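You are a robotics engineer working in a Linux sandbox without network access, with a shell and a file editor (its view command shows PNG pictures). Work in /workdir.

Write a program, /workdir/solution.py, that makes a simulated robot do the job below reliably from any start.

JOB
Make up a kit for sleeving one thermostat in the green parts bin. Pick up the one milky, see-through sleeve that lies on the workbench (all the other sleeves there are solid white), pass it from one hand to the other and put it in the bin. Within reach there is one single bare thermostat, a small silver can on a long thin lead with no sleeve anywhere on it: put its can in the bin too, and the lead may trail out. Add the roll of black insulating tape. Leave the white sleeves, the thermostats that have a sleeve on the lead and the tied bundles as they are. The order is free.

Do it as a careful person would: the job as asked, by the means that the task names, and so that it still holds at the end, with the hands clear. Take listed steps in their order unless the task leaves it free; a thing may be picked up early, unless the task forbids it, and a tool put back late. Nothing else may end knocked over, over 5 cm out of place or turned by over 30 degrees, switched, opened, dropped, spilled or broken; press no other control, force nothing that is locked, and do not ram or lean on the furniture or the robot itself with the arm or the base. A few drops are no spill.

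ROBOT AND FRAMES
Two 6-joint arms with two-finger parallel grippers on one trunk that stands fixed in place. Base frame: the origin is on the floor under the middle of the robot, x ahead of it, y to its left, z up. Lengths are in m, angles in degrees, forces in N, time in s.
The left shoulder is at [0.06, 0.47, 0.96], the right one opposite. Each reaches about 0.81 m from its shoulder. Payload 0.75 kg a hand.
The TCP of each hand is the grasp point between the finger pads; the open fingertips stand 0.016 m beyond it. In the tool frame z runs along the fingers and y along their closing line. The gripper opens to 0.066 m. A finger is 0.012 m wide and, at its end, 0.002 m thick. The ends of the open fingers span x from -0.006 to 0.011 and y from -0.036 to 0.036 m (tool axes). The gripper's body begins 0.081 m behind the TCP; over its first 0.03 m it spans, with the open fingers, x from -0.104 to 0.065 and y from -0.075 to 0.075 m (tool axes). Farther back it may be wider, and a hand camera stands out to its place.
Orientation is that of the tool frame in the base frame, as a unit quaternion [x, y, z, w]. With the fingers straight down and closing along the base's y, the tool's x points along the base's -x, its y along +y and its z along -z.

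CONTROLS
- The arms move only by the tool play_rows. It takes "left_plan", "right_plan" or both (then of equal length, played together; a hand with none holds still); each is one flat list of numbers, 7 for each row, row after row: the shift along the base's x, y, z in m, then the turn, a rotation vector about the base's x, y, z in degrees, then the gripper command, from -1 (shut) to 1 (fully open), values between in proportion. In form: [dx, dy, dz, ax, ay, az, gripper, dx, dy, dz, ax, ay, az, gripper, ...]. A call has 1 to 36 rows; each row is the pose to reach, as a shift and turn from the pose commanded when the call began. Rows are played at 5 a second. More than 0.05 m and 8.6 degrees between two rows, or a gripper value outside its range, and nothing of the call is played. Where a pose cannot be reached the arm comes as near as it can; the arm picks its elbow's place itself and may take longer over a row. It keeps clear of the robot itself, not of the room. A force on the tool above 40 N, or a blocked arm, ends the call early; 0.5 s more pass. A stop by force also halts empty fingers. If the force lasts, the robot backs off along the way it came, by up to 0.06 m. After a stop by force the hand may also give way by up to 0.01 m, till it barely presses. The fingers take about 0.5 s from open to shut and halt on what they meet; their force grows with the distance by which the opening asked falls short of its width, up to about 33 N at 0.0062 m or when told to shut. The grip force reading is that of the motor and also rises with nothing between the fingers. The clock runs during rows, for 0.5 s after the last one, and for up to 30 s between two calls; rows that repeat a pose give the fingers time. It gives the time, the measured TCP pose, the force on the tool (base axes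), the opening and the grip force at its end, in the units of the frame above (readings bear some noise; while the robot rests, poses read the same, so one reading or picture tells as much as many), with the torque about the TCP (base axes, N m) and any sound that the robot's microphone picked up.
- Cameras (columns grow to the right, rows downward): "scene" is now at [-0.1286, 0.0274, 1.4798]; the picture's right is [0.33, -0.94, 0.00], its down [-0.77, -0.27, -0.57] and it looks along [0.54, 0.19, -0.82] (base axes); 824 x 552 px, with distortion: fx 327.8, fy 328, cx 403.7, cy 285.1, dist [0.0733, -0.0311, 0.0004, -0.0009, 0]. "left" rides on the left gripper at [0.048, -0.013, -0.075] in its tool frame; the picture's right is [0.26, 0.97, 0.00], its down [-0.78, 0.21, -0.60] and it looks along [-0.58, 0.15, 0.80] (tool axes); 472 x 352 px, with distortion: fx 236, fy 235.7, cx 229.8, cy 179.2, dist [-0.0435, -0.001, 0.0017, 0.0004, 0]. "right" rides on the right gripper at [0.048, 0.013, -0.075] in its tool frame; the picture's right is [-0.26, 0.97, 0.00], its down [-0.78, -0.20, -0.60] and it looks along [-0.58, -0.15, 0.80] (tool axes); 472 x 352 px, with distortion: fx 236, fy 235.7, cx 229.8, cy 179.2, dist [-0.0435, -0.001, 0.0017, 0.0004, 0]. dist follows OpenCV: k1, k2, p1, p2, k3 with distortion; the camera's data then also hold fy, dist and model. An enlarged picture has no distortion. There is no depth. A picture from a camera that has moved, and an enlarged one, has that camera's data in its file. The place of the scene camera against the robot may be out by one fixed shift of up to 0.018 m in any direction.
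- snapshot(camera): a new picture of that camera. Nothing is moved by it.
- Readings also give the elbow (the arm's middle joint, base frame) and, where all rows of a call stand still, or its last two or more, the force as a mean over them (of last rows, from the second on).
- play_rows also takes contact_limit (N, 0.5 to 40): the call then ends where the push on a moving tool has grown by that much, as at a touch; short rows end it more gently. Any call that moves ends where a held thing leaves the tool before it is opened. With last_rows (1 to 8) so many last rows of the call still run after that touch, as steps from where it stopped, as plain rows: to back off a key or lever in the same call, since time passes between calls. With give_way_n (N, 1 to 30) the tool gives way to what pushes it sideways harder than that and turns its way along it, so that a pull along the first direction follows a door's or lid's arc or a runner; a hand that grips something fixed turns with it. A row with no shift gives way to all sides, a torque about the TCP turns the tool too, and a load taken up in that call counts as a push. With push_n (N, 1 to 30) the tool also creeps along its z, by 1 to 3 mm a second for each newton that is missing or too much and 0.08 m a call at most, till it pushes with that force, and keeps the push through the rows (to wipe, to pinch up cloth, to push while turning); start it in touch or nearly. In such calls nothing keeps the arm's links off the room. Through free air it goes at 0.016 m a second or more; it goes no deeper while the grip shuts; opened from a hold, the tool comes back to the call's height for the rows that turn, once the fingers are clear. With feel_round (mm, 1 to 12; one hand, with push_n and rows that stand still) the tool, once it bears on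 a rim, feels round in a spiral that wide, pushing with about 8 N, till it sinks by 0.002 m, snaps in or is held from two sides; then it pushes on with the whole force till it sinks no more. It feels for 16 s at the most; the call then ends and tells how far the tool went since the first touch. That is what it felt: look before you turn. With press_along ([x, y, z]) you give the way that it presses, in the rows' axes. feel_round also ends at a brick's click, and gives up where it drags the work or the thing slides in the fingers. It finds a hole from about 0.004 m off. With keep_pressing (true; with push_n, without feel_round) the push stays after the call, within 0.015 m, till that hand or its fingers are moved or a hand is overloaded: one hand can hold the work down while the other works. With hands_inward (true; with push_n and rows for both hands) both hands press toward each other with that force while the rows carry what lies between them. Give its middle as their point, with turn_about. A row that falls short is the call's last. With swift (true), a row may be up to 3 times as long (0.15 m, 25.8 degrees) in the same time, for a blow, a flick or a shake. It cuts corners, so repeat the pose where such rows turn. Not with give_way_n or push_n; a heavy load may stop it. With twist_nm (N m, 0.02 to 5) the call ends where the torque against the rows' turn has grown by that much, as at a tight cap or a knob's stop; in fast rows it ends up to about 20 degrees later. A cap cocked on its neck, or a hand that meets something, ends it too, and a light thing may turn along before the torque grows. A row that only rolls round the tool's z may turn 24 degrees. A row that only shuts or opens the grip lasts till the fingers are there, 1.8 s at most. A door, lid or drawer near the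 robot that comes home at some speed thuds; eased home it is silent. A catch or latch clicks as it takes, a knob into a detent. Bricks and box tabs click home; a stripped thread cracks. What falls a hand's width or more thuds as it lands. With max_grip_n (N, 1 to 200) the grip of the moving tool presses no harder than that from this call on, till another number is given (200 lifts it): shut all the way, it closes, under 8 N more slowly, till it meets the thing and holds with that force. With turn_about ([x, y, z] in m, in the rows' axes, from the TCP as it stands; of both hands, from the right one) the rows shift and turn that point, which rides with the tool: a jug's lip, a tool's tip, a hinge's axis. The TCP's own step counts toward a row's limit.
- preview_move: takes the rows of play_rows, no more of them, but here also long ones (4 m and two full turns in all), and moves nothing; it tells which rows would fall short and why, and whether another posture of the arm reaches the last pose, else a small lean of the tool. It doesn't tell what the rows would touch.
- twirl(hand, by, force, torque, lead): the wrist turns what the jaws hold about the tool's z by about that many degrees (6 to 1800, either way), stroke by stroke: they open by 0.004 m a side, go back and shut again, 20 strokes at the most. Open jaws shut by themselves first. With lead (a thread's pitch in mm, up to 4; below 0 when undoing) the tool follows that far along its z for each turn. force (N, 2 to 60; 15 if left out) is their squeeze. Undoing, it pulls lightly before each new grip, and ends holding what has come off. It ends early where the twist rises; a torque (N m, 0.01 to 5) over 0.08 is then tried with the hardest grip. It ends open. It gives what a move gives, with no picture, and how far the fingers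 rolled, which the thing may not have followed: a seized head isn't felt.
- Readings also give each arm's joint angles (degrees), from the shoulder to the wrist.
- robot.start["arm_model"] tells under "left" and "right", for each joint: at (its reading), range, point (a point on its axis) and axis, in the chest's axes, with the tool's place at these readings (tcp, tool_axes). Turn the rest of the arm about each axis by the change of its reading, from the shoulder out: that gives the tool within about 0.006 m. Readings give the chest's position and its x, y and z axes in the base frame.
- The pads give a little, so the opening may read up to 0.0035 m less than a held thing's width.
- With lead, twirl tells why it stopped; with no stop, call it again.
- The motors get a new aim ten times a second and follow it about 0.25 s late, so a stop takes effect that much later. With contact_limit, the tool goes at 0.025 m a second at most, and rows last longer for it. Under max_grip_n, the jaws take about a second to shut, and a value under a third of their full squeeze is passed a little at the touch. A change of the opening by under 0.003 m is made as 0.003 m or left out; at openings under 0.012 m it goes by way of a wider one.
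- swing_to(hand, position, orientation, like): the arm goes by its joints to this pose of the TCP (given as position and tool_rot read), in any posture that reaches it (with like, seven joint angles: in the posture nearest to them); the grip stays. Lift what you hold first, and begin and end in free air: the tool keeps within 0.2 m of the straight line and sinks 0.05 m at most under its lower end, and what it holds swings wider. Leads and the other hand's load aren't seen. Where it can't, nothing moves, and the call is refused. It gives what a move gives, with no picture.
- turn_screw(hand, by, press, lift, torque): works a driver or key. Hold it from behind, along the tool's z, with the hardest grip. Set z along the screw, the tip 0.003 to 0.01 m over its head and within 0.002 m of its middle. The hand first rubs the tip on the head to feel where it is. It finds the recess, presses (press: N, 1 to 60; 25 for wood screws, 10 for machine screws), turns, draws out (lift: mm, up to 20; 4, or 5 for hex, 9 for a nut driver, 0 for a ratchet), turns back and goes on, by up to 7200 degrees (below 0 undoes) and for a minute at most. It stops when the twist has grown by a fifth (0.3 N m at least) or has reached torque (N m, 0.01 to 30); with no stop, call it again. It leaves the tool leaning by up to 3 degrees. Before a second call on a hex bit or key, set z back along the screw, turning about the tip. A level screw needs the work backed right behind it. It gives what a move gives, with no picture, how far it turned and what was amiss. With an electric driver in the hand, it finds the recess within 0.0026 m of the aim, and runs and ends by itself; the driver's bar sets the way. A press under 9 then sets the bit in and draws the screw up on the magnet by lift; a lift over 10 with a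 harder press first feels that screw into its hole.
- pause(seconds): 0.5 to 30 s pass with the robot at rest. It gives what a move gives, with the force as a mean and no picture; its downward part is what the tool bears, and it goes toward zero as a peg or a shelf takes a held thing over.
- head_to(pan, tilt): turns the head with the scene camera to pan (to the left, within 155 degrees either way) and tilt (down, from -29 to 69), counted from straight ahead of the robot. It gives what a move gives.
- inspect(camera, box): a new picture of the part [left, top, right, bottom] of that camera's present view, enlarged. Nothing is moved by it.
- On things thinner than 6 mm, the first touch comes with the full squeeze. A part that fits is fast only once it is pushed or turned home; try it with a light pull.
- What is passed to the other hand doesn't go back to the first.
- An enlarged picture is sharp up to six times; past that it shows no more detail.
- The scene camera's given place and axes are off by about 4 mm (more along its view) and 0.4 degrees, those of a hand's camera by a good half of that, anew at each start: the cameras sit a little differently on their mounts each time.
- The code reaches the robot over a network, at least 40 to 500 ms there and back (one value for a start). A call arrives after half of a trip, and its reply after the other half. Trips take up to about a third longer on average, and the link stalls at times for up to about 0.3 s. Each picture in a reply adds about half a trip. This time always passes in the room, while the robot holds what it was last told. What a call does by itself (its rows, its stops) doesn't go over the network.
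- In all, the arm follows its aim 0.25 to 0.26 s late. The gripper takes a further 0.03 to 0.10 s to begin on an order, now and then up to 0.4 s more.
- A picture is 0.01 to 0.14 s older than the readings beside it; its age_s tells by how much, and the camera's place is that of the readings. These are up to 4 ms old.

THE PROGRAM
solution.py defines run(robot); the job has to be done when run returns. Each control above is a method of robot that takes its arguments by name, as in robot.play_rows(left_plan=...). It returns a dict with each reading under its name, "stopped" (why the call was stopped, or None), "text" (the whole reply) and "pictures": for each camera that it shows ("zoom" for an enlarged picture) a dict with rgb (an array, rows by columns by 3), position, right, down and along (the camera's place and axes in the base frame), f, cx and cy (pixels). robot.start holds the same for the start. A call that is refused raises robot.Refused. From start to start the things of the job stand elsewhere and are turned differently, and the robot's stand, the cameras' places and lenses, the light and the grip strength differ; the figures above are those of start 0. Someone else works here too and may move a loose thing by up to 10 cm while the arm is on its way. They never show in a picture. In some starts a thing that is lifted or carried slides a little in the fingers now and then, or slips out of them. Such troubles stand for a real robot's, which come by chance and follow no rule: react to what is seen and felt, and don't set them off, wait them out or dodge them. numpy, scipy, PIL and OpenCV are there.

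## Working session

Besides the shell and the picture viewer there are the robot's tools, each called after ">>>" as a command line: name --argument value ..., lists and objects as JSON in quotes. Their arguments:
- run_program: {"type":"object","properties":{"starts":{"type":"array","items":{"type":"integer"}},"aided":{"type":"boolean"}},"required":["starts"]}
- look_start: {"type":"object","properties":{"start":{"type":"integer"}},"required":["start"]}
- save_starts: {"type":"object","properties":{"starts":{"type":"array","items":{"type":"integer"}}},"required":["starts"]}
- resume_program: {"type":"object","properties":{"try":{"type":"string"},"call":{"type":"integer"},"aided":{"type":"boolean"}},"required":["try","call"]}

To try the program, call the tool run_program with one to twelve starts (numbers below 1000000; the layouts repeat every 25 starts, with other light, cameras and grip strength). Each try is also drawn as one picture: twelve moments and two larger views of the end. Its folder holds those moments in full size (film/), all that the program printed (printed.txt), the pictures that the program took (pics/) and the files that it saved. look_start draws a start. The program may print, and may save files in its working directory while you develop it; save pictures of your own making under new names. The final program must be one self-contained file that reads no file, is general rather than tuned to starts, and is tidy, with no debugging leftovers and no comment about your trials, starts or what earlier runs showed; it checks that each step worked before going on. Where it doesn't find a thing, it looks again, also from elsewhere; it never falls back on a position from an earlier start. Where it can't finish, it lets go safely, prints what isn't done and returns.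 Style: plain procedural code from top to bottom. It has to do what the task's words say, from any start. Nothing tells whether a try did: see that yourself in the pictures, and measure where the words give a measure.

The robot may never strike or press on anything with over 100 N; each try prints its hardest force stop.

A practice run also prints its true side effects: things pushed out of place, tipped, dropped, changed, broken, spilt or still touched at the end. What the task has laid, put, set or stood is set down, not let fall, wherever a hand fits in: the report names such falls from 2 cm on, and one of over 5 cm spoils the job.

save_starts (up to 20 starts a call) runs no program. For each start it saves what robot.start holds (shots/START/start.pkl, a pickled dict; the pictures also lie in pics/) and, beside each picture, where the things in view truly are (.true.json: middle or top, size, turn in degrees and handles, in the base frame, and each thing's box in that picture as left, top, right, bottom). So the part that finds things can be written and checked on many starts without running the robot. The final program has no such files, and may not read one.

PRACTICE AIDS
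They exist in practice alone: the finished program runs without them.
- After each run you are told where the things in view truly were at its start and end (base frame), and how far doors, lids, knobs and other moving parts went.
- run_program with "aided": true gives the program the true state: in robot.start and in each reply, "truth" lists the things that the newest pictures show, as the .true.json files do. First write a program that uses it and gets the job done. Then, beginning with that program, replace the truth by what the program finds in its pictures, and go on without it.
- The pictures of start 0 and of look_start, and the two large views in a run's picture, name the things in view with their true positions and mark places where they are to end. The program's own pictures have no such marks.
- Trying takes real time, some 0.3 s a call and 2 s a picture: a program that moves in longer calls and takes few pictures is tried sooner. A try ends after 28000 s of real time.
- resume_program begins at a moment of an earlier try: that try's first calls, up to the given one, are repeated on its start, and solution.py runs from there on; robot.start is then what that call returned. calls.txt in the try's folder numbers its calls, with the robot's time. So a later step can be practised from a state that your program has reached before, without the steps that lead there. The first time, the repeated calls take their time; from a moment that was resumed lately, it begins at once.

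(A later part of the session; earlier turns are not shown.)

```bash
cd /workdir && cat src/f_plan.py
```

```text
# ---------------------------------------------------------------- planning

def along_edges(points, step=0.009):
    """Points along the edges of the hull of these corners."""
    points = np.array(points, float)
    hull = ConvexHull(points)
    edges = {tuple(sorted(np.delete(face, k))) for i, face in enumerate(hull.simplices)
             for k, j in enumerate(hull.neighbors[i]) if hull.equations[i, :3] @ hull.equations[j, :3] < 0.9999}
    return np.vstack([points] + [np.linspace(points[a], points[b], int(np.linalg.norm(points[a] - points[b]) / step) + 2)[1:-1]
                                 for a, b in edges])


def hand_shape(hand, opening):
    """Points on the outside of the gripper, in the tool frame."""
    side = SIDE[hand]
    rail = corners([-0.021, 0.021], [-0.076, 0.076], [-0.077, -0.1]) + corners([-0.036, 0.036], [-0.015, 0.015], [-0.097])
    bracket = [[x, y, z] for x, z in ((-0.036, -0.085), (-0.104, -0.096), (-0.117, -0.122), (-0.077, -0.14), (-0.03, -0.137))
               for y in (-0.021, 0.021)]
    camera = corners([0.03, 0.069], [side * 0.005, side * 0.026], [-0.075, -0.098])
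    wrist = corners([-0.027, 0.027], [-0.027, 0.027], [-0.11, -0.225])
    fingers = [finger_corners(opening, -1), finger_corners(opening, 1)]
    return np.vstack([along_edges(part) for part in (rail, bracket, camera, wrist, *fingers)]).astype(np.float32)


def bin_distances():
    """Distance to the bin's walls on a 2 mm grid over one half of it."""
    x, y, wall = BIN_LENGTH / 2, BIN_WIDTH / 2, 0.004
    boxes = [([-x, y - wall, 0], [x, y, BIN_HEIGHT]), ([x - wall, -y, 0], [x, y, BIN_HEIGHT]),
             ([x - 0.02, -y, 0.1], [x, y, 0.118]), ([-x - 0.003, -y, 0], [wall - x, y, BIN_FRONT]),
             ([-x, y - 0.013, 0], [wall - x, y, BIN_HEIGHT])]
    grid = np.ix_(np.arange(-85, 86) * 0.002, np.arange(65) * 0.002, np.arange(90) * 0.002)
    return np.min([np.sqrt(sum(np.maximum(np.maximum(a - axis, axis - b), 0) ** 2 for axis, a, b in zip(grid, low, high)))
                   for low, high in boxes], 0).astype(np.float32)


BIN_DISTANCES = bin_distances()


def carried(shape, place, axes):
    """A shape's points for one tool pose or a stack of them."""
    return shape @ np.swapaxes(axes, -1, -2) + place[..., None, :]


def make_load(points, grasp, pivots=False, tail=None):
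    """A thing's points as they ride with the tool.

    A sleeve pivots between the fingertips. A can dangles on its lead, whose tail trails
    off toward a given point; its middle alone is given.
    """
    return {"points": (points - grasp[0]) @ grasp[1], "pivots": pivots, "dangles": tail is not None, "tail": tail}


def load_points(load, pose):
    """Where a load is for one tool pose or a stack of them."""
    points = carried(load["points"], *pose)
    if not load["dangles"]:
        return points
    place = pose[0][..., None, :]
    middle = place + 0.96 * np.linalg.norm(load["points"]) * unit(unit(points - place) - CAN_DROOP * UP)
    return middle + corners(*np.outer(CAN_SWING, [-1, 1]))


def in_bin_frame(job, points):
    place, axes = job["chart"]["bin"]
    return (points - place) @ axes


def bin_gap(job, points):
    """The least distance of each set of points from the bin's walls."""
    local = in_bin_frame(job, points) / 0.002
    x, y, z = local[..., 0] + 85.5, np.abs(local[..., 1]) + 0.5, local[..., 2] + 0.5
    return BIN_DISTANCES[x.clip(0, 170).astype(int), y.clip(0, 64).astype(int), z.clip(0, 89).astype(int)].min(-1)


def short_of(value, least):
    return np.maximum(least - value, 0)


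def overreach(job, hand, place, axes):
    """By how much (m) a pose is beyond the arm's reach or the range of its joints."""
    error = job[hand]["error"]
    wrist = place - error[6:9] - HAND * (turn(-error[9:]) @ axes)[..., 2] - SHOULDER[hand]
    joints = joints_for(job, hand, place, axes)
    return (short_of(WRIST_REACH, np.linalg.norm(wrist, axis=-1))
            + 0.002 * (short_of(joints, JOINTS_LOW) + short_of(JOINTS_HIGH, joints)).sum(-1))


def leaning(forward_lean, left_lean, spin):
    """Tool axes: pointing down, spun about the vertical, then leant so that the fingers point ahead and left."""
    zero = 0 * spin
    return turn(np.stack([left_lean, -forward_lean, zero], -1)) @ turn(np.stack([zero, zero, spin], -1)) @ DOWN


def backed(pose, distance):
    """The pose drawn back along the fingers."""
    return pose[0] - distance * pose[1][..., 2], pose[1]


def raised(job, hand, pose, rise):
    """The pose lifted, and drawn toward the shoulder as far as the reach demands."""
    place = pose[0] + np.asarray(rise)[..., None] * UP
    wrist = place - job[hand]["error"][6:9] - HAND * pose[1][..., 2] - SHOULDER[hand]
    out = np.linalg.norm(wrist[..., :2], axis=-1, keepdims=True)
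    reach = WRIST_REACH - 0.1 * np.clip(rise, 0, 0.14)[..., None]
    most = np.sqrt(np.maximum(reach ** 2 - wrist[..., 2:] ** 2, 0.01))
    return place - short_of(most, out) * wrist * [1, 1, 0] / out, pose[1]


def search(cost, bounds):
    """The values within the bounds, followed by a spin, for which the cost is lowest; and that cost."""
    best = min((differential_evolution(cost, bounds + [(spin - 50, spin + 50)], vectorized=True, updating="deferred",
                                       seed=1, popsize=10, maxiter=120, tol=0, atol=0.0003, polish=False)
                for spin in (-135, -45, 45, 135)), key=lambda result: result.fun)
    return best.x, best.fun


def charge_for(fault):
    """The cost of being amiss by so much (m): above FEASIBLE, and steep."""
    return np.where(fault > 0, FEASIBLE + 5 * fault, 0)


def route_to(job, hand, goal):
    """The lowest route to a pose that keeps hand and load off the bin and the bench."""
    arm = job[hand]
    shape = hand_shape(hand, opening_of(job, hand))
    start = true_pose(hand, arm["error"], arm["joints"])

    def room(pose):
        points = carried(shape, *pose)
        if holds(job, hand):
            points = np.vstack([points, load_points(arm["load"], pose)])
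        return min(bin_gap(job, points), (points[:, 2].min() - BENCH) / 2)

    needed = min(0.018, room(start) - 0.002, room(goal) - 0.002)
    for height in BENCH + np.arange(0, 0.3, 0.02):
        poses = [raised(job, hand, pose, height - pose[0][2]) for pose in (start, goal) if pose[0][2] < height]
        route = [joints_for(job, hand, *pose) for pose in poses + [goal]]
        track = track_through(hand, [arm["joints"], *route], 0.012)
        if all(room(true_pose(hand, arm["error"], joints)) >= needed for joints in track):
            break
    note("travel", hand, height - BENCH, needed)  # DEV
    return route


def travel(job, hand, goal):
    """Go to a pose through free air; after a stop that cost no load, go on once more, slowly."""
    loaded = holds(job, hand)
    return (move(job, {hand: route_to(job, hand, goal)})
            or (holds(job, hand) == loaded and move(job, {hand: route_to(job, hand, goal)}, step=0.012)))


def clutter_map(job, spared, size, lead=()):
    """Heights of the things on the bench, a little enlarged, without what lies round the spared points or on a lead."""
    heights = job["chart"]["heights"].copy()
    for points, radius in ((spared, size), (lead, 0.003)):
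        for point in points:
            cv2.circle(heights, tuple(int(n) for n in place_cell(point).round()), round(radius / CELL), 0, -1)
    return cv2.dilate(heights, disc(7))


def grasp_fault(job, hand, pose, shape, clutter):
    """By how much (m) grasp poses are out of reach, or too near the bin or other things."""
    points = carried(shape, *pose)
    cells = place_cell(points).astype(int)
    heights = clutter[cells[..., 1].clip(0, MAP_SHAPE[0] - 1), cells[..., 0].clip(0, MAP_SHAPE[1] - 1)]
    crowding = np.where(heights > 0, short_of(points[..., 2] - BENCH, heights + 0.003), 0).max(-1)
    hover = backed(pose, HOVER)
    room = np.minimum(bin_gap(job, points), bin_gap(job, carried(shape, *hover)))
    return overreach(job, hand, *pose) + overreach(job, hand, *hover) + short_of(room, 0.008), crowding + short_of(room, 0.016)


def choose_grasp(job, hand, spots, closings, height, opening, clutter, most_lean):
    """The best grasp at one of these spots, each with its level closing line; None if all are faulty.

    The tool may lean about that line, and a little across it. Its lowest corner is at this height.
    """
    grid = np.array(corners(range(len(spots)), np.arange(-most_lean, most_lean + 1, 4), (-12, -6, 0, 6, 12)))
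    index, lean, tilt = grid.T
    closing, spot = closings[index], spots[index]
    ahead = np.cross(closing, -UP)
    axes = turn(ahead * tilt[:, None]) @ turn(closing * lean[:, None]) @ np.stack([ahead, closing, np.cross(ahead, closing)], -1)
    shape = hand_shape(hand, opening)
    place = spot - axes @ [0.002, 0, TIP]
    place = place + axes[..., 2] * ((BENCH + height - carried(shape, place, axes)[..., 2].min(-1)) / axes[:, 2, 2])[:, None]
    fault, crowding = grasp_fault(job, hand, (place, axes), shape, clutter)
    spin = joints_for(job, hand, place, axes)[:, 5]
    cost = charge_for(fault) + 2 * crowding + 0.0002 * np.abs(lean) + 0.001 * np.abs(tilt) + 0.00002 * np.abs(spin)
    best = np.argmin(cost)
    note("grasp", hand, grid[best], cost[best], fault[best], crowding[best])  # DEV
    return ((place[best], axes[best]), cost[best]) if cost[best] < FEASIBLE else None


def plan_placing(job, hand, load, width, joints):
    """The pose in the bin at which a load comes lowest, and its cost; None if there is none.

    The hand's body is wider than the bin, so this is a search. It spares turning from these
    joint angles. A load that pivots or dangles is taken a little lower than the floor. A lead's
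    tail has to leave between the fingertips, or it would stay hooked round one of them.
    """
    shape = hand_shape(hand, width + RELEASE)
    middle, axes = job["chart"]["bin"]
    give = GIVE if load["pivots"] or load["dangles"] else 0.0
    pivoted = dict(load, points=load["points"] @ turn([0, 30 * load["pivots"], 0]).T)

    def pose_of(x):
        return middle + x[:3].T @ axes.T, leaning(*x[3:])

    def over_floor(points):
        local = in_bin_frame(job, points)
        cells = ((local[..., :2] + FLOOR_HALF) / CELL).astype(int).clip(0, np.subtract(job["contents"].shape, 1))
        return (local[..., 2] - BIN_FLOOR - job["contents"][cells[..., 0], cells[..., 1]]).min(-1)

    def cost(x):
        pose = pose_of(x)
        body, held = carried(shape, *pose), load_points(load, pose)
        spread = np.abs(in_bin_frame(job, np.concatenate([held, load_points(pivoted, pose)], -2))).max(-2)
        fault = (overreach(job, hand, *pose) + short_of(over_floor(body), 0.002) + short_of(over_floor(held), -give)
                 + short_of(FLOOR_HALF - 0.011, spread[:, :2]).sum(-1))
        room = bin_gap(job, body)
        for rise in (0.02, 0.045, 0.08, 0.12):
            way_in, way_out = raised(job, hand, pose, rise), raised(job, hand, backed(pose, WITHDRAWAL), rise - 0.02)
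            room = np.min([room, bin_gap(job, carried(shape, *way_in)), bin_gap(job, carried(shape, *way_out))], 0)
            fault += short_of(bin_gap(job, load_points(load, way_in)), 0.003 if load["dangles"] else 0.01)
        heights = held[..., 2] - BENCH
        drawback = (heights.mean(-1) + heights.min(-1)) / 2 + 0.5 * short_of(room, 0.016)
        drawback += 0.00004 * np.abs(joints_for(job, hand, *pose)[:, 5] - joints[5])
        if load["pivots"]:
            drawback += short_of(0.045, heights.max(-1))
        if load["dangles"]:
            tail, closing = unit(load["tail"] - pose[0]), pose[1][:, :, 1]
            drawback += 0.06 * np.abs(np.sum(tail * closing, -1)) + 0.03 * np.abs(closing[:, 2])
            fault += 0.001 * short_of(65, np.abs(x[5]))
        return drawback + charge_for(fault + short_of(room, 0.008) + 0.2 * short_of(room, 0.001) * (BIN_HEIGHT - x[2]))

    values, least = search(cost, PLACINGS)
    held = load_points(load, pose_of(values))[:, 2] - BENCH - BIN_FLOOR  # DEV
    note("placing", hand, least, values * [1000, 1000, 1000, 1, 1, 1], "low %.0f mean %.0f top %.0f" % (held.min() * 1000, held.mean() * 1000, held.max() * 1000))  # DEV
    return (pose_of(values), least) if least < FEASIBLE else None


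def plan_pass(job, sleeve):
    """Poses of both hands for passing the sleeve, whose points are given in the left tool's frame."""
    sleeve = sleeve if np.linalg.norm(sleeve[0]) < np.linalg.norm(sleeve[-1]) else sleeve[::-1]
    spot, inward = sleeve[-9], unit(sleeve[-12] - sleeve[-6])
    shapes = {hand: hand_shape(hand, PASS_OPENING) for hand in SIDE}
    wanted = job["chart"]["bin"][0] + [-0.12, 0.13, 0.05]
    plans = []
    for side in (-1, 1):
        across = unit(np.cross(inward, np.cross([0, side, 0], inward)))
        fingers = unit(across + 0.25 * inward)
        toward = unit(inward - (inward @ fingers) * fingers)
        taker = np.column_stack([toward, np.cross(fingers, toward), fingers])

        def poses_of(x):
            place, axes = wanted + x[:3].T, leaning(*x[3:])
            return {"left": (place, axes), "right": (place + axes @ (spot - taker @ [0.002, 0, 0.006]), axes @ taker)}

        def cost(x):
            poses, fault = poses_of(x), 0
            for hand, pose in poses.items():
                for station in (pose, backed(pose, 0.06)):
                    points = carried(shapes[hand], *station)
                    fault = fault + (overreach(job, hand, *station) + short_of(bin_gap(job, points), 0.025)
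                                     + short_of(points[..., 2].min(-1), BENCH + 0.05))
                fault = fault + 0.1 * short_of(SIDE[hand] * pose[1][:, 1, 2], 0.35)
            return 0.4 * np.linalg.norm(x[:3], axis=0) + charge_for(fault)

        values, least = search(cost, [(-0.08, 0.08), (-0.15, 0.1), (0, 0.2), (-30, 50), (-75, -15)])
        note("pass", side, least, values * [1000, 1000, 1000, 1, 1, 1])  # DEV
        plans.append((least, side, poses_of(values)))
    least, _, poses = min(plans)
    return poses if least < FEASIBLE else None


def plan_peep(job):
    """A pose from which the right hand's camera sees the bin's floor past the fingers."""
    middle, axes = job["chart"]["bin"]
    target, shape = middle + axes @ [-0.04, 0, 0], hand_shape("right", FULL_OPENING)

    def pose_of(x):
        tool = leaning(*x[3:])
        return middle + x[:3].T @ axes.T - tool @ RIGHT_CAMERA, tool

    def cost(x):
        pose = pose_of(x)
        eye = pose[0] + pose[1] @ RIGHT_CAMERA
        aside = np.linalg.norm(unit(target - eye) - pose[1] @ RIGHT_CLEAR_SIGHT, axis=-1)
        fault = overreach(job, "right", *pose) + short_of(bin_gap(job, carried(shape, *pose)), 0.04)
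        return 0.1 * aside + 0.3 * np.linalg.norm((target - eye)[:, :2], axis=-1) + charge_for(fault)

    values, least = search(cost, [(-0.25, 0), (-0.15, 0.05), (0.28, 0.33), (-10, 50), (-10, 50)])
    note("peep", least, values * [1000, 1000, 1000, 1, 1, 1])  # DEV
    return pose_of(values)


def plan_drawing(job, grasp, shape, thermostat, clutter):
    """The pose to which to draw the can so that its lead lies free and in easy reach; None if it won't gain."""
    middle, axes = thermostat[:2]
    shifts = np.array(corners(np.arange(-0.22, 0.001, 0.01), np.arange(-0.06, 0.091, 0.01), [0])) @ axes.T
    patch = np.array(corners(np.arange(-0.025, LEAD_PINCH + 0.025, 0.005), np.arange(-0.035, 0.036, 0.005), [0])) @ axes.T
    crowded = sample(clutter, place_cell(middle + shifts[:, None] + patch)) > 0
    fault, crowding = grasp_fault(job, "left", (grasp[0] + shifts, np.tile(grasp[1], (len(shifts), 1, 1))), shape, clutter)
    pinches = middle + shifts + LEAD_PINCH * axes[:, 0]
    cost = (charge_for(fault + short_of(middle[0] + shifts[:, 0], BENCH_EDGE + 0.05)) + 2 * crowding + 0.5 * crowded.mean(1)
            + short_of(0.58, np.linalg.norm((pinches - SHOULDER["left"])[:, :2], axis=1))
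            + short_of(in_bin_frame(job, pinches)[:, 1], BIN_WIDTH / 2 + 0.095) + 0.1 * np.linalg.norm(shifts, axis=1))
    best = np.argmin(cost)
    note("drawing", shifts[best], cost[best], crowded[best].mean(), in_bin_frame(job, pinches[best]))  # DEV
    return (grasp[0] + shifts[best], grasp[1]) if cost[best] < FEASIBLE and np.linalg.norm(shifts[best]) > 0.025 else None
```

```bash
cd /workdir && cat src/b_pics.py src/c_match.py
```

```text
# ---------------------------------------------------------------- pictures

def as_view(picture):
    """A picture with its camera's data in the form that is used here."""
    axes = np.column_stack([picture["right"], picture["down"], picture["along"]])
    return {"rgb": np.asarray(picture["rgb"], np.float32),
            "place": np.array(picture["position"], float),
            "axes": Rotation.from_matrix(axes).as_matrix(),
            "focal": np.array([picture["f"], picture.get("fy", picture["f"])], float),
            "centre": np.array([picture["cx"], picture["cy"]], float),
            "dist": np.array(picture.get("dist", np.zeros(5)), float)}


def project(view, points):
    """Pixels of points; those far outside the field of view get -1000."""
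    local = (np.asarray(points) - view["place"]) @ view["axes"]
    depth = np.maximum(local[..., 2], 1e-4)
    x, y = local[..., 0] / depth, local[..., 1] / depth
    k1, k2, p1, p2, k3 = view["dist"]
    square = np.minimum(x * x + y * y, 3.0)
    radial = 1 + square * (k1 + square * (k2 + square * k3))
    pixels = np.stack([x * radial + 2 * p1 * x * y + p2 * (square + 2 * x * x),
                       y * radial + 2 * p2 * x * y + p1 * (square + 2 * y * y)], -1)
    return np.where(square[..., None] < 3.0, pixels * view["focal"] + view["centre"], -1000.0)


def rays(view, pixels):
    """Unit rays through pixels, in the camera's own axes."""
    if len(pixels) == 0:
        return np.zeros((0, 3))
    flat = (np.asarray(pixels, float) - view["centre"]) / view["focal"]
    flat = cv2.undistortPoints(flat.reshape(-1, 1, 2), np.eye(3), view["dist"]).reshape(-1, 2)
    return unit(np.column_stack([flat, np.ones(len(flat))]))


def sample(image, pixels):
    """Image values at pixels given as (column, row); zero outside."""
    pixels = np.asarray(pixels, np.float32)
    grid = pixels.reshape(-1, 1, 2) if pixels.ndim != 3 else pixels
    values = cv2.remap(image, grid[..., 0], grid[..., 1], cv2.INTER_LINEAR)
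    return values.reshape(pixels.shape[:-1] + image.shape[2:])


def blur(image, sigma):
    return cv2.GaussianBlur(image.astype(np.float32), (0, 0), sigma)


def disc(size):
    return cv2.getStructuringElement(cv2.MORPH_ELLIPSE, (size, size))


def grow(mask, size):
    return cv2.dilate(mask.astype(np.uint8), disc(size)) > 0


def cell_place(cells, height):
    """Places in the room of map cells given as (column, row)."""
    flat = MAP_CORNER - np.asarray(cells)[..., ::-1] * CELL
    return np.concatenate([flat, np.full(flat.shape[:-1] + (1,), height)], -1)


def place_cell(points):
    return ((MAP_CORNER - np.asarray(points)[..., :2]) / CELL)[..., ::-1]


def stitch(tiles):
    """Join enlarged pictures of one camera pose into one, with their exposures matched."""
    focal = tiles[0]["focal"]
    low = np.min([-t["centre"] / t["focal"] for t in tiles], 0) * focal
    high = np.max([(t["rgb"].shape[1::-1] - t["centre"]) / t["focal"] for t in tiles], 0) * focal
    size = tuple(int(n) for n in np.ceil(high - low))
    total, weight = np.zeros(size[::-1] + (3,), np.float32), np.zeros(size[::-1], np.float32)
    for tile in tiles:
        scale = focal / tile["focal"]
        matrix = np.column_stack([np.diag(scale), -low - scale * tile["centre"]])
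        inside = np.pad(np.ones(np.subtract(tile["rgb"].shape[:2], 4), np.uint8), 2)
        share = cv2.warpAffine(cv2.distanceTransform(inside, cv2.DIST_L1, 3), matrix, size)
        glare = np.clip(tile["rgb"].min(2, keepdims=True) - 245, 0, 10) / 10
        rgb = cv2.warpAffine(tile["rgb"] * (1 + 0.2 * glare), matrix, size, flags=cv2.INTER_CUBIC)
        both = (share > 1) & (weight > 1) & (rgb.min(2) > 40) & (rgb.max(2) < 200)
        if both.sum() > 200:
            rgb *= np.median(total[both] / weight[both, None] / rgb[both], 0)
        total += rgb * share[..., None]
        weight += share
    return dict(tiles[0], rgb=total / np.maximum(weight, 1e-6)[..., None], centre=-low, usable=weight > 0)


def green_share(rgb):
    """How much greener than red and blue a colour is, as a share of its green."""
    return (rgb[..., 1] - np.maximum(rgb[..., 0], rgb[..., 2])) / (rgb[..., 1] + 8)


def top_view(view, height):
    """The picture laid onto a level plane, and the cells in which it is of use."""
    cells = np.stack(np.meshgrid(np.arange(MAP_SHAPE[1]), np.arange(MAP_SHAPE[0])), -1)
    points = cell_place(cells, height)
    pixels = project(view, points)
    reach = np.linalg.norm(points - view["place"], axis=-1)
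    footprint = reach ** 2 / max(view["place"][2] - height, 1e-3) / view["focal"][0]
    usable = (sample(view["usable"].astype(np.float32), pixels) > 0.99) & (footprint < 0.003)
    return sample(blur(view["rgb"], 0.6), pixels), usable


def relief(view):
    """Top view as brightness over that of the bare bench nearby, and where it holds."""
    rgb, usable = top_view(view, BENCH + 0.0015)
    usable &= ~grow(green_share(blur(rgb, 1)) > 0.22, 5)
    grey = rgb.mean(2)
    if usable.sum() < 500:
        return np.zeros_like(grey), usable
    spread = blur(grey * usable, 8) / np.maximum(blur(usable, 8), 1e-3)
    filled = np.where(usable, grey, spread)
    plain = cv2.medianBlur(np.clip(filled, 0, 255).astype(np.uint8), 31)
    plain = np.clip(blur(plain, 3), 0.6 * np.median(grey[usable]), 1.35 * np.median(grey[usable]))
    return np.where(usable, grey / np.maximum(plain, 1) - 1, 0).astype(np.float32), usable


def centre_lines(bright, usable, sigma):
    """Cells on the middle of thin bright things, and the normals there."""
    smooth = blur(np.maximum(bright, 0), sigma)
    d_row, d_col = np.gradient(smooth)
    row_row, row_col = np.gradient(d_row)
    col_col = np.gradient(d_col, axis=1)
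    mean, split = (row_row + col_col) / 2, np.hypot((col_col - row_row) / 2, row_col)
    across, along = mean - split, mean + split
    rows, cols = np.nonzero((across * sigma ** 2 < -0.06) & (np.abs(along) < -0.4 * across)
                            & ~grow(~usable, 7))
    angle = np.arctan2(2 * row_col[rows, cols], (col_col - row_row)[rows, cols]) / 2 + np.pi / 2
    normals = np.column_stack([np.cos(angle), np.sin(angle)])
    offset = -(d_col[rows, cols] * normals[:, 0] + d_row[rows, cols] * normals[:, 1]) / across[rows, cols]
    on_line = np.abs(offset) < 0.55
    return (np.column_stack([cols, rows]) + offset[:, None] * normals)[on_line], normals[on_line]


# ---------------------------------------------------------------- the bin

def bin_outline_rays(view):
    """Rays through the outline of the bin's green."""
    rgb = blur(view["rgb"], 0.8)
    share = green_share(rgb)
    green = cv2.morphologyEx(((share > 0.25) & view["usable"]).astype(np.uint8), cv2.MORPH_OPEN, disc(3))
    green = cv2.morphologyEx(green, cv2.MORPH_CLOSE, disc(5 + int(view["focal"][0] / 275)))
    outlines = cv2.findContours(green, cv2.RETR_EXTERNAL, cv2.CHAIN_APPROX_NONE)[0]
    areas = [cv2.contourArea(outline) for outline in outlines]
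    outlines = [o[:, 0] for o, area in zip(outlines, areas) if area > max(0.2 * max(areas), 300)]
    if not outlines:
        return np.zeros((0, 3))
    pixels = np.vstack(outlines)
    pixels = pixels[~grow(np.pad(~view["usable"], 1, constant_values=True), 13)[pixels[:, 1] + 1, pixels[:, 0] + 1]]
    pixels = pixels[::max(1, len(pixels) // 300)]
    if len(pixels) == 0:
        return np.zeros((0, 3))
    d_row, d_col = np.gradient(blur(green, 2))
    outward = -unit(np.column_stack([d_col[pixels[:, 1], pixels[:, 0]], d_row[pixels[:, 1], pixels[:, 0]]]))
    steps = np.arange(-4, 4.1, 0.5)
    excess = rgb[..., 1] - (rgb[..., 0] + rgb[..., 2]) / 2
    profile = sample(excess, pixels[:, None] + steps[:, None] * outward[:, None])
    fall = np.maximum(-np.diff(profile, axis=1), 0) ** 3 + 1e-6
    offset = fall @ (steps[1:] - 0.25) / fall.sum(1)
    return rays(view, pixels + offset[:, None] * outward)


def bin_hull():
    """Corners, edges and the faces beside each edge of the bin's outside, in its own frame."""
    points = []
    for height, inset in ((0.001, 0.002), (BIN_HEIGHT, 0.0)):
        x, y = BIN_LENGTH / 2 - inset, BIN_WIDTH / 2 - inset
        points += corners([-x, x], [0.004 - y, y - 0.004], [height]) + corners([0.004 - x, x - 0.004], [-y, y], [height])
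    points = np.array(points)
    hull = ConvexHull(points)
    edges = [(*np.delete(face, k), i, j) for i, face in enumerate(hull.simplices)
             for k, j in enumerate(hull.neighbors[i])
             if i < j and hull.equations[i, :3] @ hull.equations[j, :3] < 0.99999]
    return points, np.array(edges), hull.equations


BIN_HULL = bin_hull()


def outline_miss(eye, directions, bin_pose):
    """Angle (rad) by which rays from the eye pass outside the bin's outline."""
    points, edges, faces = BIN_HULL
    eye = (eye - bin_pose[0]) @ bin_pose[1]
    seen = faces[:, :3] @ eye + faces[:, 3] > 0
    edges = edges[seen[edges[:, 2]] != seen[edges[:, 3]]]
    if len(edges) == 0:
        return np.full(len(directions), -1.0)
    normals = unit(np.cross(points[edges[:, 0]] - eye, points[edges[:, 1]] - eye))
    normals *= np.sign(normals @ (eye - points.mean(0)))[:, None]
    return (directions @ bin_pose[1] @ normals.T).max(1)


def find_bin(view, lift=None):
    """The bin's pose, and the lift by which the camera is higher than told; None if it isn't seen."""
    directions = bin_outline_rays(view) @ view["axes"].T
    if len(directions) < 100:
        return None
    middle = directions.mean(0)
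    guess = view["place"] + middle * (BENCH + BIN_HEIGHT / 2 - view["place"][2]) / middle[2]
    usual, leeway = (0.0, 0.02) if lift is None else (lift, 0.00002)

    def pose_of(x):
        return np.array([x[0], x[1], BENCH]), turn([0, 0, x[2]])

    def misses(x):
        eye = view["place"] + (usual + x[3] * leeway) * UP
        return np.append(outline_miss(eye, directions, pose_of(x)) * 1000, x[3])

    scale = [0.01, 0.01, 3, 0.5]
    fits = [least_squares(misses, [guess[0], guess[1], yaw, 0], loss="soft_l1", x_scale=scale)
            for yaw in (-45, 0, 45)]
    best = least_squares(misses, min(fits, key=lambda fit: fit.cost).x, loss="cauchy", x_scale=scale).x
    if np.mean(np.abs(misses(best)) < 2) < 0.55:
        return None
    return pose_of(best), usual + best[3] * leeway

# ---------------------------------------------------------------- matching a hand's picture to the map

def clear_of_fingers(view, tool, opening):
    """Pixels of a hand's picture that its own fingers don't cover."""
    covered = np.zeros(view["rgb"].shape[:2], np.uint8)
    for side in (-1, 1):
        points = finger_corners(opening, side)
        for part in (points[:8], points[4:]):
            local = (part @ tool[1].T + tool[0] - view["place"]) @ view["axes"]
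            pixels = local[:, :2] / np.maximum(local[:, 2:], 0.004) * view["focal"] + view["centre"]
            cv2.fillConvexPoly(covered, cv2.convexHull(pixels.astype(np.int32)), 1)
    return ~grow(covered, 19)


def bulky(bright, usable):
    """Cells of things that are too broad to be a lead or a sleeve."""
    odd = ((np.abs(blur(bright, 0.7)) > 0.22) & usable).astype(np.uint8)
    return cv2.morphologyEx(cv2.morphologyEx(odd, cv2.MORPH_CLOSE, disc(3)), cv2.MORPH_OPEN, disc(13)) > 0


def flat_lines(bright, usable):
    """Centre lines of the leads and sleeves that lie flat on the bench."""
    cells, normals = centre_lines(bright, usable, 1.8)
    keep = sample((~grow(bulky(bright, usable), 13)).astype(np.float32), cells) > 0.5 if len(cells) else []
    return cells[keep], normals[keep]


def on_plane(place, directions, height):
    """Where rays from a place meet a level plane."""
    down = np.minimum(directions[..., 2:], -0.02)
    return place + directions * (height - place[..., 2:]) / down


def match_to_map(view, pivot, chart, doubt):
    """Find the change of the camera's pose that lays its picture on the map.

    The change is a shift and a turn about the pivot, and doubt is its covariance. Returns the
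    change, the doubt that is left, and which points of the lines and of the bin's outline fit.
    Points of the outline that lie within the bin come from what covers it, and are left out.
    """
    height = BENCH + 0.0015
    cells, normals = flat_lines(*relief(view))
    pick = slice(None, None, max(1, len(cells) // 400))
    cells, normals = cells[pick], normals[pick]
    points = cell_place(cells, height)
    line_rays = unit(points - view["place"]) @ view["axes"]
    reach = np.linalg.norm(points - view["place"], axis=1)
    slack = 0.5 + 1.5 * reach ** 2 / (view["place"][2] - height) / view["focal"][0] / CELL
    rim_rays = bin_outline_rays(view)
    pose = view["place"], view["axes"]
    root = np.linalg.cholesky(doubt)

    def line_cells(guess):
        place, axes = nudged(pose, root @ guess, pivot)
        return place_cell(on_plane(place, line_rays @ axes.T, height))

    def rim_misses(guess):
        place, axes = nudged(pose, root @ guess, pivot)
        return outline_miss(place, rim_rays @ axes.T, chart["bin"]) * view["focal"][0] / 1.5

    def pair(guess):
        found = line_cells(guess)
        nearest = chart["tree"].query(np.column_stack([found, heading_code(normals)]))[1]
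        return nearest, np.linalg.norm(found - chart["cells"][nearest], axis=1)

    def misses(guess, nearest, paired):
        across = np.sum((line_cells(guess) - chart["cells"][nearest]) * chart["normals"][nearest], 1)
        return np.concatenate([(across / slack)[paired], rim_misses(guess)])

    def refine(guess):
        for gate in (10, 6, 3, 2):
            nearest, gap = pair(guess)
            paired = gap < gate * slack
            for _ in range(2):
                miss = misses(guess, nearest, paired)
                slope = np.column_stack([misses(guess + step, nearest, paired) - miss
                                         for step in np.eye(6) * 0.01]) * 100
                weight = 0.1 / (1 + (3 * miss / gate) ** 2) ** 2
                left = np.linalg.inv(slope.T @ (slope * weight[:, None]) + np.eye(6))
                guess = guess - left @ (slope.T @ (weight * miss) + guess)
        lines, rim = pair(guess)[1] / slack, rim_misses(guess)
        merit = np.exp(-np.concatenate([lines, rim]) ** 2 / 4).sum() - 3 * guess @ guess
        return merit, root @ guess, root @ left @ root.T, lines < 2, rim[rim > -2] < 2

    starts = [np.zeros(6)]
    if len(line_rays) > 20:
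        trials = np.random.default_rng(0).normal(size=(6000, 6))
        changes = trials @ root.T
        rotations = turn(changes[:, 3:])
        places = pivot + changes[:, :3] + rotations @ (pose[0] - pivot)
        some = slice(None, None, max(1, len(line_rays) // 100))
        found = on_plane(places[:, None], line_rays[some] @ np.swapaxes(rotations @ pose[1], 1, 2), height)
        closeness = sample(chart["closeness"], place_cell(found)) @ (1 / slack[some])
        starts += list(trials[np.argsort(-closeness)[:12]])
    return max((refine(start) for start in starts), key=lambda result: result[0])[1:]


def heading_code(normals):
    """Two numbers that are alike for lines that run alike."""
    return 5 * np.column_stack([normals[:, 0] ** 2 - normals[:, 1] ** 2, 2 * normals[:, 0] * normals[:, 1]])


def describe(view, bin_pose, others=()):
    """A chart of what a picture shows on the bench. What is found in it has to agree with the other charts."""
    bright, usable = relief(view)
    cells, normals = flat_lines(bright, usable)
    heights = np.where(bulky(bright, usable), 0.02, np.where(bright > 0.3, 0.005, 0.0)).astype(np.float32)
    return {"view": view, "bin": bin_pose, "bright": bright, "usable": usable,
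            "cells": cells, "normals": normals, "heights": heights, "others": others}


def make_chart(view, lift=None):
    """The map of the bench from the head camera's picture; None if the bin isn't in it."""
    found = find_bin(view, lift)
    if found is None:
        return None
    chart = describe(dict(view, place=view["place"] + found[1] * UP), found[0])
    cells, drawn = chart["cells"], np.ones(MAP_SHAPE, np.uint8)
    drawn[cells[:, 1].round().astype(int), cells[:, 0].round().astype(int)] = 0
    return dict(chart, lift=found[1],
                tree=cKDTree(np.column_stack([cells, heading_code(chart["normals"])])),
                closeness=np.exp(-cv2.distanceTransform(drawn, cv2.DIST_L2, 3) / 4))
```

```bash
cd /workdir && cat src/d_find.py; cat dev/devhooks.py; cat dev/load.py; cat dev/ed.py; cat build.py
```

```text
# ---------------------------------------------------------------- finding the things

def circle(count):
    angles = np.linspace(0, 2 * np.pi, count, endpoint=False)
    return np.column_stack([np.cos(angles), np.sin(angles)])


def over_bin(bin_pose, point):
    return np.all(np.abs((point - bin_pose[0]) @ bin_pose[1])[:2] < [BIN_LENGTH / 2, BIN_WIDTH / 2])


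def find_tape(chart):
    """The middle of the roll's top on the bench, told by its tan core in a black ring; None if it isn't seen."""
    rgb, usable = top_view(chart["view"], BENCH + TAPE_HEIGHT)
    shade = np.log(rgb.mean(2) + 8)
    warmth = np.log((rgb[..., 0] + 8) / (rgb[..., 2] + 8))
    radius = np.hypot(*np.mgrid[-32:33, -32:33]) * CELL
    core = (np.abs(radius - TAPE_CORE + 0.0015) < 0.0015).astype(np.float32)
    roll = (np.abs(radius - TAPE_CORE - 0.006) < 0.004).astype(np.float32)
    kernel = core / core.sum() - roll / roll.sum()
    score = np.minimum(cv2.filter2D(shade, -1, kernel), 3 * cv2.filter2D(warmth, -1, kernel))
    spokes, steps = circle(48), np.arange(13, 25.1, 0.5)
    for _ in range(4):
        middle = np.array(np.unravel_index(np.argmax(score), score.shape)[::-1], float)
        cv2.circle(score, tuple(int(n) for n in middle), 15, 0, -1)
        cells = middle + steps[:, None] * spokes[:, None]
        profile = sample(blur(rgb.mean(2), 0.6), cells)
        fall = np.maximum(profile[:, :-2] - profile[:, 2:], 0) ** 4 + 1e-6
        edge = middle + (fall @ steps[1:-1] / fall.sum(1))[:, None] * spokes
        good = ((sample(usable.astype(np.float32), cells).min(1) > 0.99)
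                & (profile.max(1) > 1.5 * profile[:, -4:].mean(1)))
        if good.sum() < 24:
            continue
        fit = least_squares(lambda x: np.linalg.norm(edge[good] - x[:2], axis=1) - x[2],
                            [*middle, TAPE_CORE / CELL], loss="cauchy", f_scale=0.5)
        top = cell_place(fit.x[:2], BENCH + TAPE_HEIGHT)
        if (np.sum(np.abs(fit.fun) < 1) >= 24 and abs(fit.x[2] * CELL - TAPE_CORE) < 0.0025
                and not over_bin(chart["bin"], top)):
            return top
    return None


def cross_section(bright, cells, normals):
    """Peak brightness and width (m) of the lines at these cells, and whether bare bench flanks them."""
    profile = sample(bright, cells[:, None] + np.arange(-6, 6.1, 0.25)[:, None] * normals[:, None])
    peak = profile[:, 20:29].max(1)
    above = profile > 0.4 * peak[:, None]
    count = np.cumprod(above[:, 24:], 1).sum(1) + np.cumprod(above[:, 23::-1], 1).sum(1)
    return peak, count * CELL / 4, profile[:, [0, -1]].max(1) < 0.25 * peak


def within_reach(points):
    return np.min([np.linalg.norm((points - shoulder)[..., :2], axis=-1) for shoulder in SHOULDER.values()], 0) < 0.76


def beyond_ends(points):
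    """For both ends of a line on the bench, a patch of points (along, across) just past it."""
    patches = []
    for end, inner in ((points[0], points[4]), (points[-1], points[-5])):
        outward = unit(end - inner)
        patches.append(end + np.linspace(0.007, 0.017, 5)[:, None, None] * outward
                       + np.linspace(-0.004, 0.004, 9)[:, None] * np.cross(UP, outward))
    return np.vstack(patches)


def may_be_sleeve(chart, points):
    """Whether all that a chart shows along these points is broad enough for a sleeve, and ends with them."""
    cells = place_cell(points)
    peak, width, _ = cross_section(chart["bright"], cells, unit(np.gradient(cells, axis=0))[:, ::-1] * [1, -1])
    in_sight = sample(chart["usable"].astype(np.float32), cells) > 0.99
    amiss = in_sight & ((peak < 0.25) | (width < 0.0033))
    goes_on = sample(chart["bright"], place_cell(beyond_ends(points))).max(1).reshape(2, 5).min(1) > 0.2
    note("sleeve?", points[20], amiss.sum(), in_sight.sum(), goes_on * 1.0)  # DEV
    return amiss.sum() <= 0.3 * in_sight.sum() and not goes_on.any()


def find_sleeve(chart):
    """Points along the milky sleeve: as broad as the white ones, but dimmer, and with two free ends."""
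    cells, normals = chart["cells"], chart["normals"]
    if len(cells) < 50:
        return None
    peak, width, free = cross_section(chart["bright"], cells, normals)
    broad = free & (peak > 0.3) & (width > 0.0033) & (width < 0.007)
    if broad.sum() < 50:
        return None
    shade = sample(top_view(chart["view"], BENCH + SLEEVE_RADIUS)[0].mean(2), cells)
    shade = shade / np.percentile(shade[broad], 60)
    milky = broad & (shade < 0.87) & (peak < 1.2) & within_reach(cell_place(cells, BENCH))
    if milky.sum() < 40:
        return None
    cells, normals = np.vstack([cells[milky]] * 2), np.vstack([normals[milky], -normals[milky]])
    lengthwise = np.linspace(-0.5, 0.5, 41)[:, None] * SLEEVE_LENGTH
    bow = SLEEVE_BOW * (2 * lengthwise / SLEEVE_LENGTH) ** 2
    tangents = normals[:, ::-1] * [1, -1]
    arcs = cells[:, None] + (lengthwise * tangents[:, None] + bow * normals[:, None]) / CELL
    gaps, nearest = cKDTree(cells).query(arcs)
    dimness = 1.5 - np.median(np.tile(shade[milky], 2)[nearest], 1)
    for best in np.argsort(-dimness * np.exp(-gaps ** 2 / 8).sum(1))[:60]:
        if np.mean(gaps[best] < 2.5) < 0.6:
            continue
        local = (cells - cells[best]) @ np.column_stack([tangents[best], normals[best]]) * CELL
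        local = local[cKDTree(arcs[best]).query(cells)[0] < 4]
        slid = lengthwise + np.linspace(-0.015, 0.015, 31)[:, None, None]
        sideways = np.polyval(np.polyfit(local[:, 0], local[:, 1], 2), slid)
        curves = cells[best] + (slid * tangents[best] + sideways * normals[best]) / CELL
        cover = np.minimum(sample(chart["bright"], curves), 0.5).sum(1)
        points = cell_place(curves[np.argmax(cover)], BENCH + SLEEVE_RADIUS)
        ends_seen = sample(chart["usable"].astype(np.float32), place_cell(beyond_ends(points))).mean() > 0.45
        if ends_seen and all(may_be_sleeve(other, points) for other in (chart, *chart["others"])):
            return points
    return None


def follow(bright, tree, normals, start, heading):
    """The line cells met on the way from a start, going straight through crossings."""
    cells, path = tree.data, [start]
    while len(path) < 250:
        near = np.array(tree.query_ball_point(cells[path[-1]], 25))
        offsets = cells[near] - cells[path[-1]]
        ahead, aside = offsets @ heading, np.abs(offsets @ [heading[1], -heading[0]])
        askew = np.abs(normals[near] @ heading)
        between = sample(bright, cells[path[-1]] + np.linspace(0, 1, 12)[:, None] * offsets[:, None])
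        fits = (ahead > 2) & (aside < 1.2 + 0.3 * ahead) & (askew < 0.55) & (np.sort(between)[:, 2] > 0.15)
        if not fits.any():
            break
        path.append(near[np.argmin(np.where(fits, ahead + 3 * aside + 10 * askew, np.inf))])
        tangent = normals[path[-1], ::-1] * [1, -1]
        heading = unit(heading + 0.7 * tangent * np.sign(tangent @ heading))


def resample(points, step):
    """Points at even steps along a path."""
    way = np.concatenate([[0], np.cumsum(np.linalg.norm(np.diff(points, axis=0), axis=1))])
    return np.column_stack([np.interp(np.arange(0, way[-1] + 1e-9, step), way, column) for column in points.T])


def fit_can(view, middle, heading, leeway):
    """Fit the can's box to a picture's edges, near a middle and a level heading of its lead.

    Returns the share of the box's edges that show, its middle, and its axes (lead, across, up).
    """
    shade = np.log(blur(view["rgb"].mean(2), 0.9) + 10)
    slopes = np.dstack(np.gradient(shade)[::-1])
    signs = np.array([(a, b) for a in (-1, 1) for b in (-1, 1)])
    best = 0.0, None, None
    for size in (CAN_SIZE, CAN_SIZE[[0, 2, 1]]):
        for spread, swings in ((leeway, np.arange(-24, 25, 8)), (0.002, np.arange(-6, 7, 2))):
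            if spread == leeway:
                centre, axes = np.array([*middle[:2], BENCH + size[2] / 2]), np.column_stack([heading, np.cross(UP, heading), UP])
            steps = np.linspace(-spread, spread, 2 * int(spread / 0.0012) + 3)
            centres = centre + np.array(corners(steps, steps, [0]))
            results = []
            for turned in turn(np.outer(swings, UP)) @ axes:
                eye = (view["place"] - centre) @ turned
                ends = []
                for along in range(3):
                    others = [axis for axis in range(3) if axis != along]
                    for sign in signs[np.any(signs * eye[others] > size[others] / 2, 1)]:
                        ends.append(np.insert(np.tile(sign, (5, 1)).astype(float), along, np.linspace(-0.7, 0.7, 5), 1))
                pixels = project(view, centres[:, None, None] + (np.array(ends) * size / 2) @ turned.T)
                tangents = unit(pixels[:, :, -1:] - pixels[:, :, :1])
                slope = sample(slopes, pixels.reshape(len(centres), -1, 2)).reshape(pixels.shape)
                across = np.abs(slope[..., 0] * tangents[..., 1] - slope[..., 1] * tangents[..., 0])
                strength = np.maximum(across - np.abs(np.sum(slope * tangents, -1)), 0)
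                shares = np.mean(strength / (strength + 0.025), (1, 2))
                results.append((shares.max(), centres[shares.argmax()], turned))
            share, centre, axes = max(results, key=lambda result: result[0])
        if share > best[0]:
            best = share, centre, axes, size
    return best


def leads_with_cans(chart):
    """The thin lines that end in something of a can's size.

    Each is given by its points from that end on, the share of it that is thin, whether
    there is a sleeve on it, and the share of the can's surroundings that is taken up.
    """
    bright = chart["bright"]
    cells, normals = centre_lines(bright, chart["usable"], 1.2)
    if len(cells) == 0:
        return []
    peak, width, free = cross_section(bright, cells, normals)
    thin = free & (peak > 0.3) & (width < 0.0034)
    sleeved = free & (width > 0.0038)
    tree = cKDTree(cells)
    smooth = blur(bright, 0.8)
    marked = ((np.hypot(*np.gradient(smooth)) > 0.04) | (np.abs(smooth) > 0.15)).astype(np.float32)
    block = np.array(corners(range(8, 20, 2), (-8, -6, 6, 8), [0]), float)[:, :2]
    leads, visited = [], np.zeros(len(cells), bool)
    for seed in np.flatnonzero(thin & within_reach(cell_place(cells, BENCH))):
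        if visited[seed]:
            continue
        tangent = normals[seed, ::-1] * [1, -1]
        chain = np.concatenate([follow(bright, tree, normals, seed, -tangent)[::-1],
                                follow(bright, tree, normals, seed, tangent)[1:]])
        visited[np.concatenate(tree.query_ball_point(cells[chain], 2.5)).astype(int)] = True
        for ends in (chain[thin[chain]], chain[thin[chain]][::-1]):
            if len(ends) < 8 or np.linalg.norm(cells[ends[0]] - cells[ends[4]]) > 30:
                continue
            outward = unit(cells[ends[0]] - cells[ends[4]])
            ahead = sample(marked, cells[ends[0]] + block @ [outward, [outward[1], -outward[0]]]).mean()
            around = sample(marked, cells[ends[0]] + 12 * outward + 30 * circle(40)).mean()
            if ahead > 0.6 and around < 0.45 and within_reach(cell_place(cells[ends[0]], BENCH)):
                path = follow(bright, tree, normals, ends[0], -outward)
                leads.append((cell_place(resample(cells[path], 1.0), BENCH), thin[path].mean(),
                              np.convolve(sleeved[path], np.ones(10)).max() >= 8, around))
    return leads


def find_thermostat(chart):
    """The bare thermostat's can (middle, axes, size) and the first part of its lead; None if it isn't seen."""
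    view, best, best_score = chart["view"], None, 90.0
    others = [lead[0] for other in chart["others"] for lead, _, sleeved, _ in leads_with_cans(other) if sleeved]
    for lead, thin, sleeved, around in leads_with_cans(chart):
        if sleeved or len(lead) < 120 or thin < 0.5 or any(np.linalg.norm(lead[0] - end) < 0.02 for end in others):
            continue
        heading = unit(lead[15] - lead[0])
        start = lead[0] + (view["place"] - lead[0]) * CAN_SIZE[2] / 2 / (view["place"][2] - BENCH)
        share, *can = fit_can(view, start - 0.01 * heading, heading, 0.012)
        score = min(len(lead), 250) * thin * (share - around / 2)
        note(lead[0], 'around %.2f' % around, len(lead), 'thin %.2f share %.2f score %.0f' % (thin, share, score))  # DEV
        if share > 0.4 and score > best_score:
            best, best_score = (*can, lead), score
    return best


def line_evidence(view, points):
    """How much each point looks like part of a bright line in a hand's picture (0 to 1), and if it is in sight."""
    grey = view["rgb"].mean(2)
    ridge = blur(grey, 1.0) / (cv2.medianBlur(grey.astype(np.uint8), 31) + 5.0) - 1
    pixels = project(view, points)
    return np.clip(sample(ridge, pixels) / 0.6, 0, 1), sample(view["usable"].astype(np.float32), pixels) > 0.99


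def floor_picture(view, bin_pose):
    """The bin's floor in a hand's picture, cell by cell, as log colours against its own green; and where it shows."""
    xs, ys = (np.arange(-half, half, CELL) for half in FLOOR_HALF)
    points = np.reshape(corners(xs, ys, [BIN_FLOOR + 0.003]), (len(xs), len(ys), 3))
    pixels = project(view, bin_pose[0] + points @ bin_pose[1].T)
    rgb, usable = sample(blur(view["rgb"], 0.7), pixels), sample(view["usable"].astype(np.float32), pixels) > 0.99
    green = usable & (green_share(rgb) > 0.2)
    colours = np.log(rgb + 15)
    return colours - (np.median(colours[green], 0) if green.any() else 0), usable


def newly_covered(before, after, breadth):
    """The cells of the floor that are covered by something new and at least so broad."""
    beyond = np.maximum(after[0] - cv2.dilate(before[0], disc(7)), cv2.erode(before[0], disc(7)) - after[0])
    changed = ((beyond.max(2) > 0.2) & before[1] & after[1]).astype(np.uint8)
    changed = cv2.morphologyEx(cv2.morphologyEx(changed, cv2.MORPH_CLOSE, disc(3)), cv2.MORPH_OPEN, disc(round(breadth / CELL)))
    keep_floor(before, after, changed)  # DEV
    return changed
import pickle, time
NOTES = open("notes.txt", "w")
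VIEWS = []
def note(*items):
    def fmt(x):
        if isinstance(x, np.ndarray): return np.array2string(x, precision=3 if np.abs(x).max() < 1.0 else 1, suppress_small=True, max_line_width=200)
        if isinstance(x, (float, np.floating)): return "%.4g" % x
        return str(x)
    print(*[fmt(x) for x in items], file=NOTES, flush=True)
def keep_view(job, hand, placed):
    tool, v = placed
    ch = job["chart"]
    im = v["rgb"][..., ::-1].astype("u1").copy(); im[~v["usable"], 0] = 110
    for u in project(v, cell_place(ch["cells"][::3], BENCH + .0015)): cv2.circle(im, tuple(int(n) for n in u.round()), 0, (0, 0, 255))
    P = BIN_HULL[0] @ ch["bin"][1].T + ch["bin"][0]
    for a, b, _, _ in BIN_HULL[1]:
        for u in project(v, np.linspace(P[a], P[b], 30)): cv2.circle(im, tuple(int(n) for n in u.round()), 0, (0, 255, 255))
    VIEWS.append(hand)
    cv2.imwrite("look%02d.jpg" % len(VIEWS), im)
    pickle.dump(dict(v, rgb=cv2.imencode(".png", v["rgb"].astype("u1"))[1], usable=np.packbits(v["usable"]), tool=tool, hand=hand, bin=ch["bin"]), open("view%02d.pkl" % len(VIEWS), "wb"))
    note("   -> look%02d" % len(VIEWS), tool[0])
def peek(job, point, name, focal=1700):
    v = zoom_on(job, np.asarray(point), focal)
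    cv2.imwrite(name + ".jpg", v["rgb"][..., ::-1].astype("u1"))
def keep_raw(job, hand, name):
    VIEWS.append(hand)
    cv2.imwrite("look%02d_%s.jpg" % (len(VIEWS), name), job["robot"].snapshot(camera=hand)["pictures"][hand]["rgb"][..., ::-1])

def keep_floor(before, after, changed):
    VIEWS.append("floor")
    ims = [np.clip(np.exp(p[0]) * [60, 120, 60] * p[1][..., None], 0, 255)[::-1, ::-1, ::-1] for p in (before, after)]
    ims.append(np.dstack([changed[::-1, ::-1] * 255.] * 3))
    cv2.imwrite("look%02d_floor.jpg" % len(VIEWS), np.hstack(ims).astype("u1"))

def keep_chart(job):
    VIEWS.append("chart")
    ch = job["chart"]
    cv2.imwrite("look%02d_chart.jpg" % len(VIEWS), np.clip(top_view(ch["view"], BENCH)[0][200:, 100:750, ::-1], 0, 255).astype("u1"))
    v = ch["view"]
    pickle.dump(dict(v, rgb=cv2.imencode(".png", np.clip(v["rgb"] * 200, 0, 65535).astype("u2") >> 7 << 7)[1], lift=ch["lift"], usable=np.packbits(v["usable"]), errors={h: job[h]["error"] for h in SIDE}), open("chart%02d.pkl" % len(VIEWS), "wb"))
    note("chart -> %02d" % len(VIEWS), ch["bin"][0], turn_vector(ch["bin"][1])[2], ch["lift"])
import glob,pickle,time,json,sys,os
for f in sorted(glob.glob('/workdir/src/[a-y]_*.py')): exec(compile(open(f).read(),f,'exec'))
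np.set_printoptions(precision=3,suppress=True,linewidth=200)
def note(*a): print(*[np.round(x,3) if isinstance(x,(float,np.ndarray,np.floating)) else x for x in a])
def fake_job(f):
    D=pickle.load(open(f,'rb'))
    ch=make_chart(stitch([as_view(p) for p in D['tiles']]))
    off=ch['bin'][0]-D['b']-[.58,-.02,.78]
    job={'chart':ch,'reading':{'left_opening':0.,'right_opening':0.}}
    for h in SIDE: job[h]={'error':np.r_[np.zeros(6),off,np.zeros(3)],'load':np.zeros((0,3))}
    return job
LOGS=['runs/006_start0/log.pkl']+['runs/007_start%d/log.pkl'%n for n in (10,14,11,3)]

def load_view(f):
    v=pickle.load(open(f,'rb')); rgb=cv2.imdecode(v['rgb'],-1)
    v['rgb']=rgb.astype(np.float32)/(200 if rgb.dtype==np.uint16 else 1)
    v['usable']=np.unpackbits(v['usable'])[:rgb.shape[0]*rgb.shape[1]].reshape(rgb.shape[:2])>0
    return v
def load_chart(f):
    v=load_view(f); return make_chart(dict(v,place=v['place']-v['lift']*UP),v['lift'])
def keep_floor(*a): pass
def sub(f,a,b):
    f='/workdir/src/'+f; s=open(f).read(); assert s.count(a)==1,(f,s.count(a),a); open(f,'w').write(s.replace(a,b))
import glob,sys,re
final='final' in sys.argv
parts=[open(f).read() for f in sorted(glob.glob('src/[a-y]_*.py'))]
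main=[a for a in sys.argv[1:] if a.endswith('.py')] or ['src/z_run.py']
text=''.join(parts)+('' if final else '\n\n'+open('dev/devhooks.py').read())+open(main[0]).read()
if final: text=''.join(l for l in text.splitlines(True) if '# DEV' not in l)
open('solution.py','w').write(text)
compile(text,'solution.py','exec'); print(len(text.splitlines()),'lines')
```

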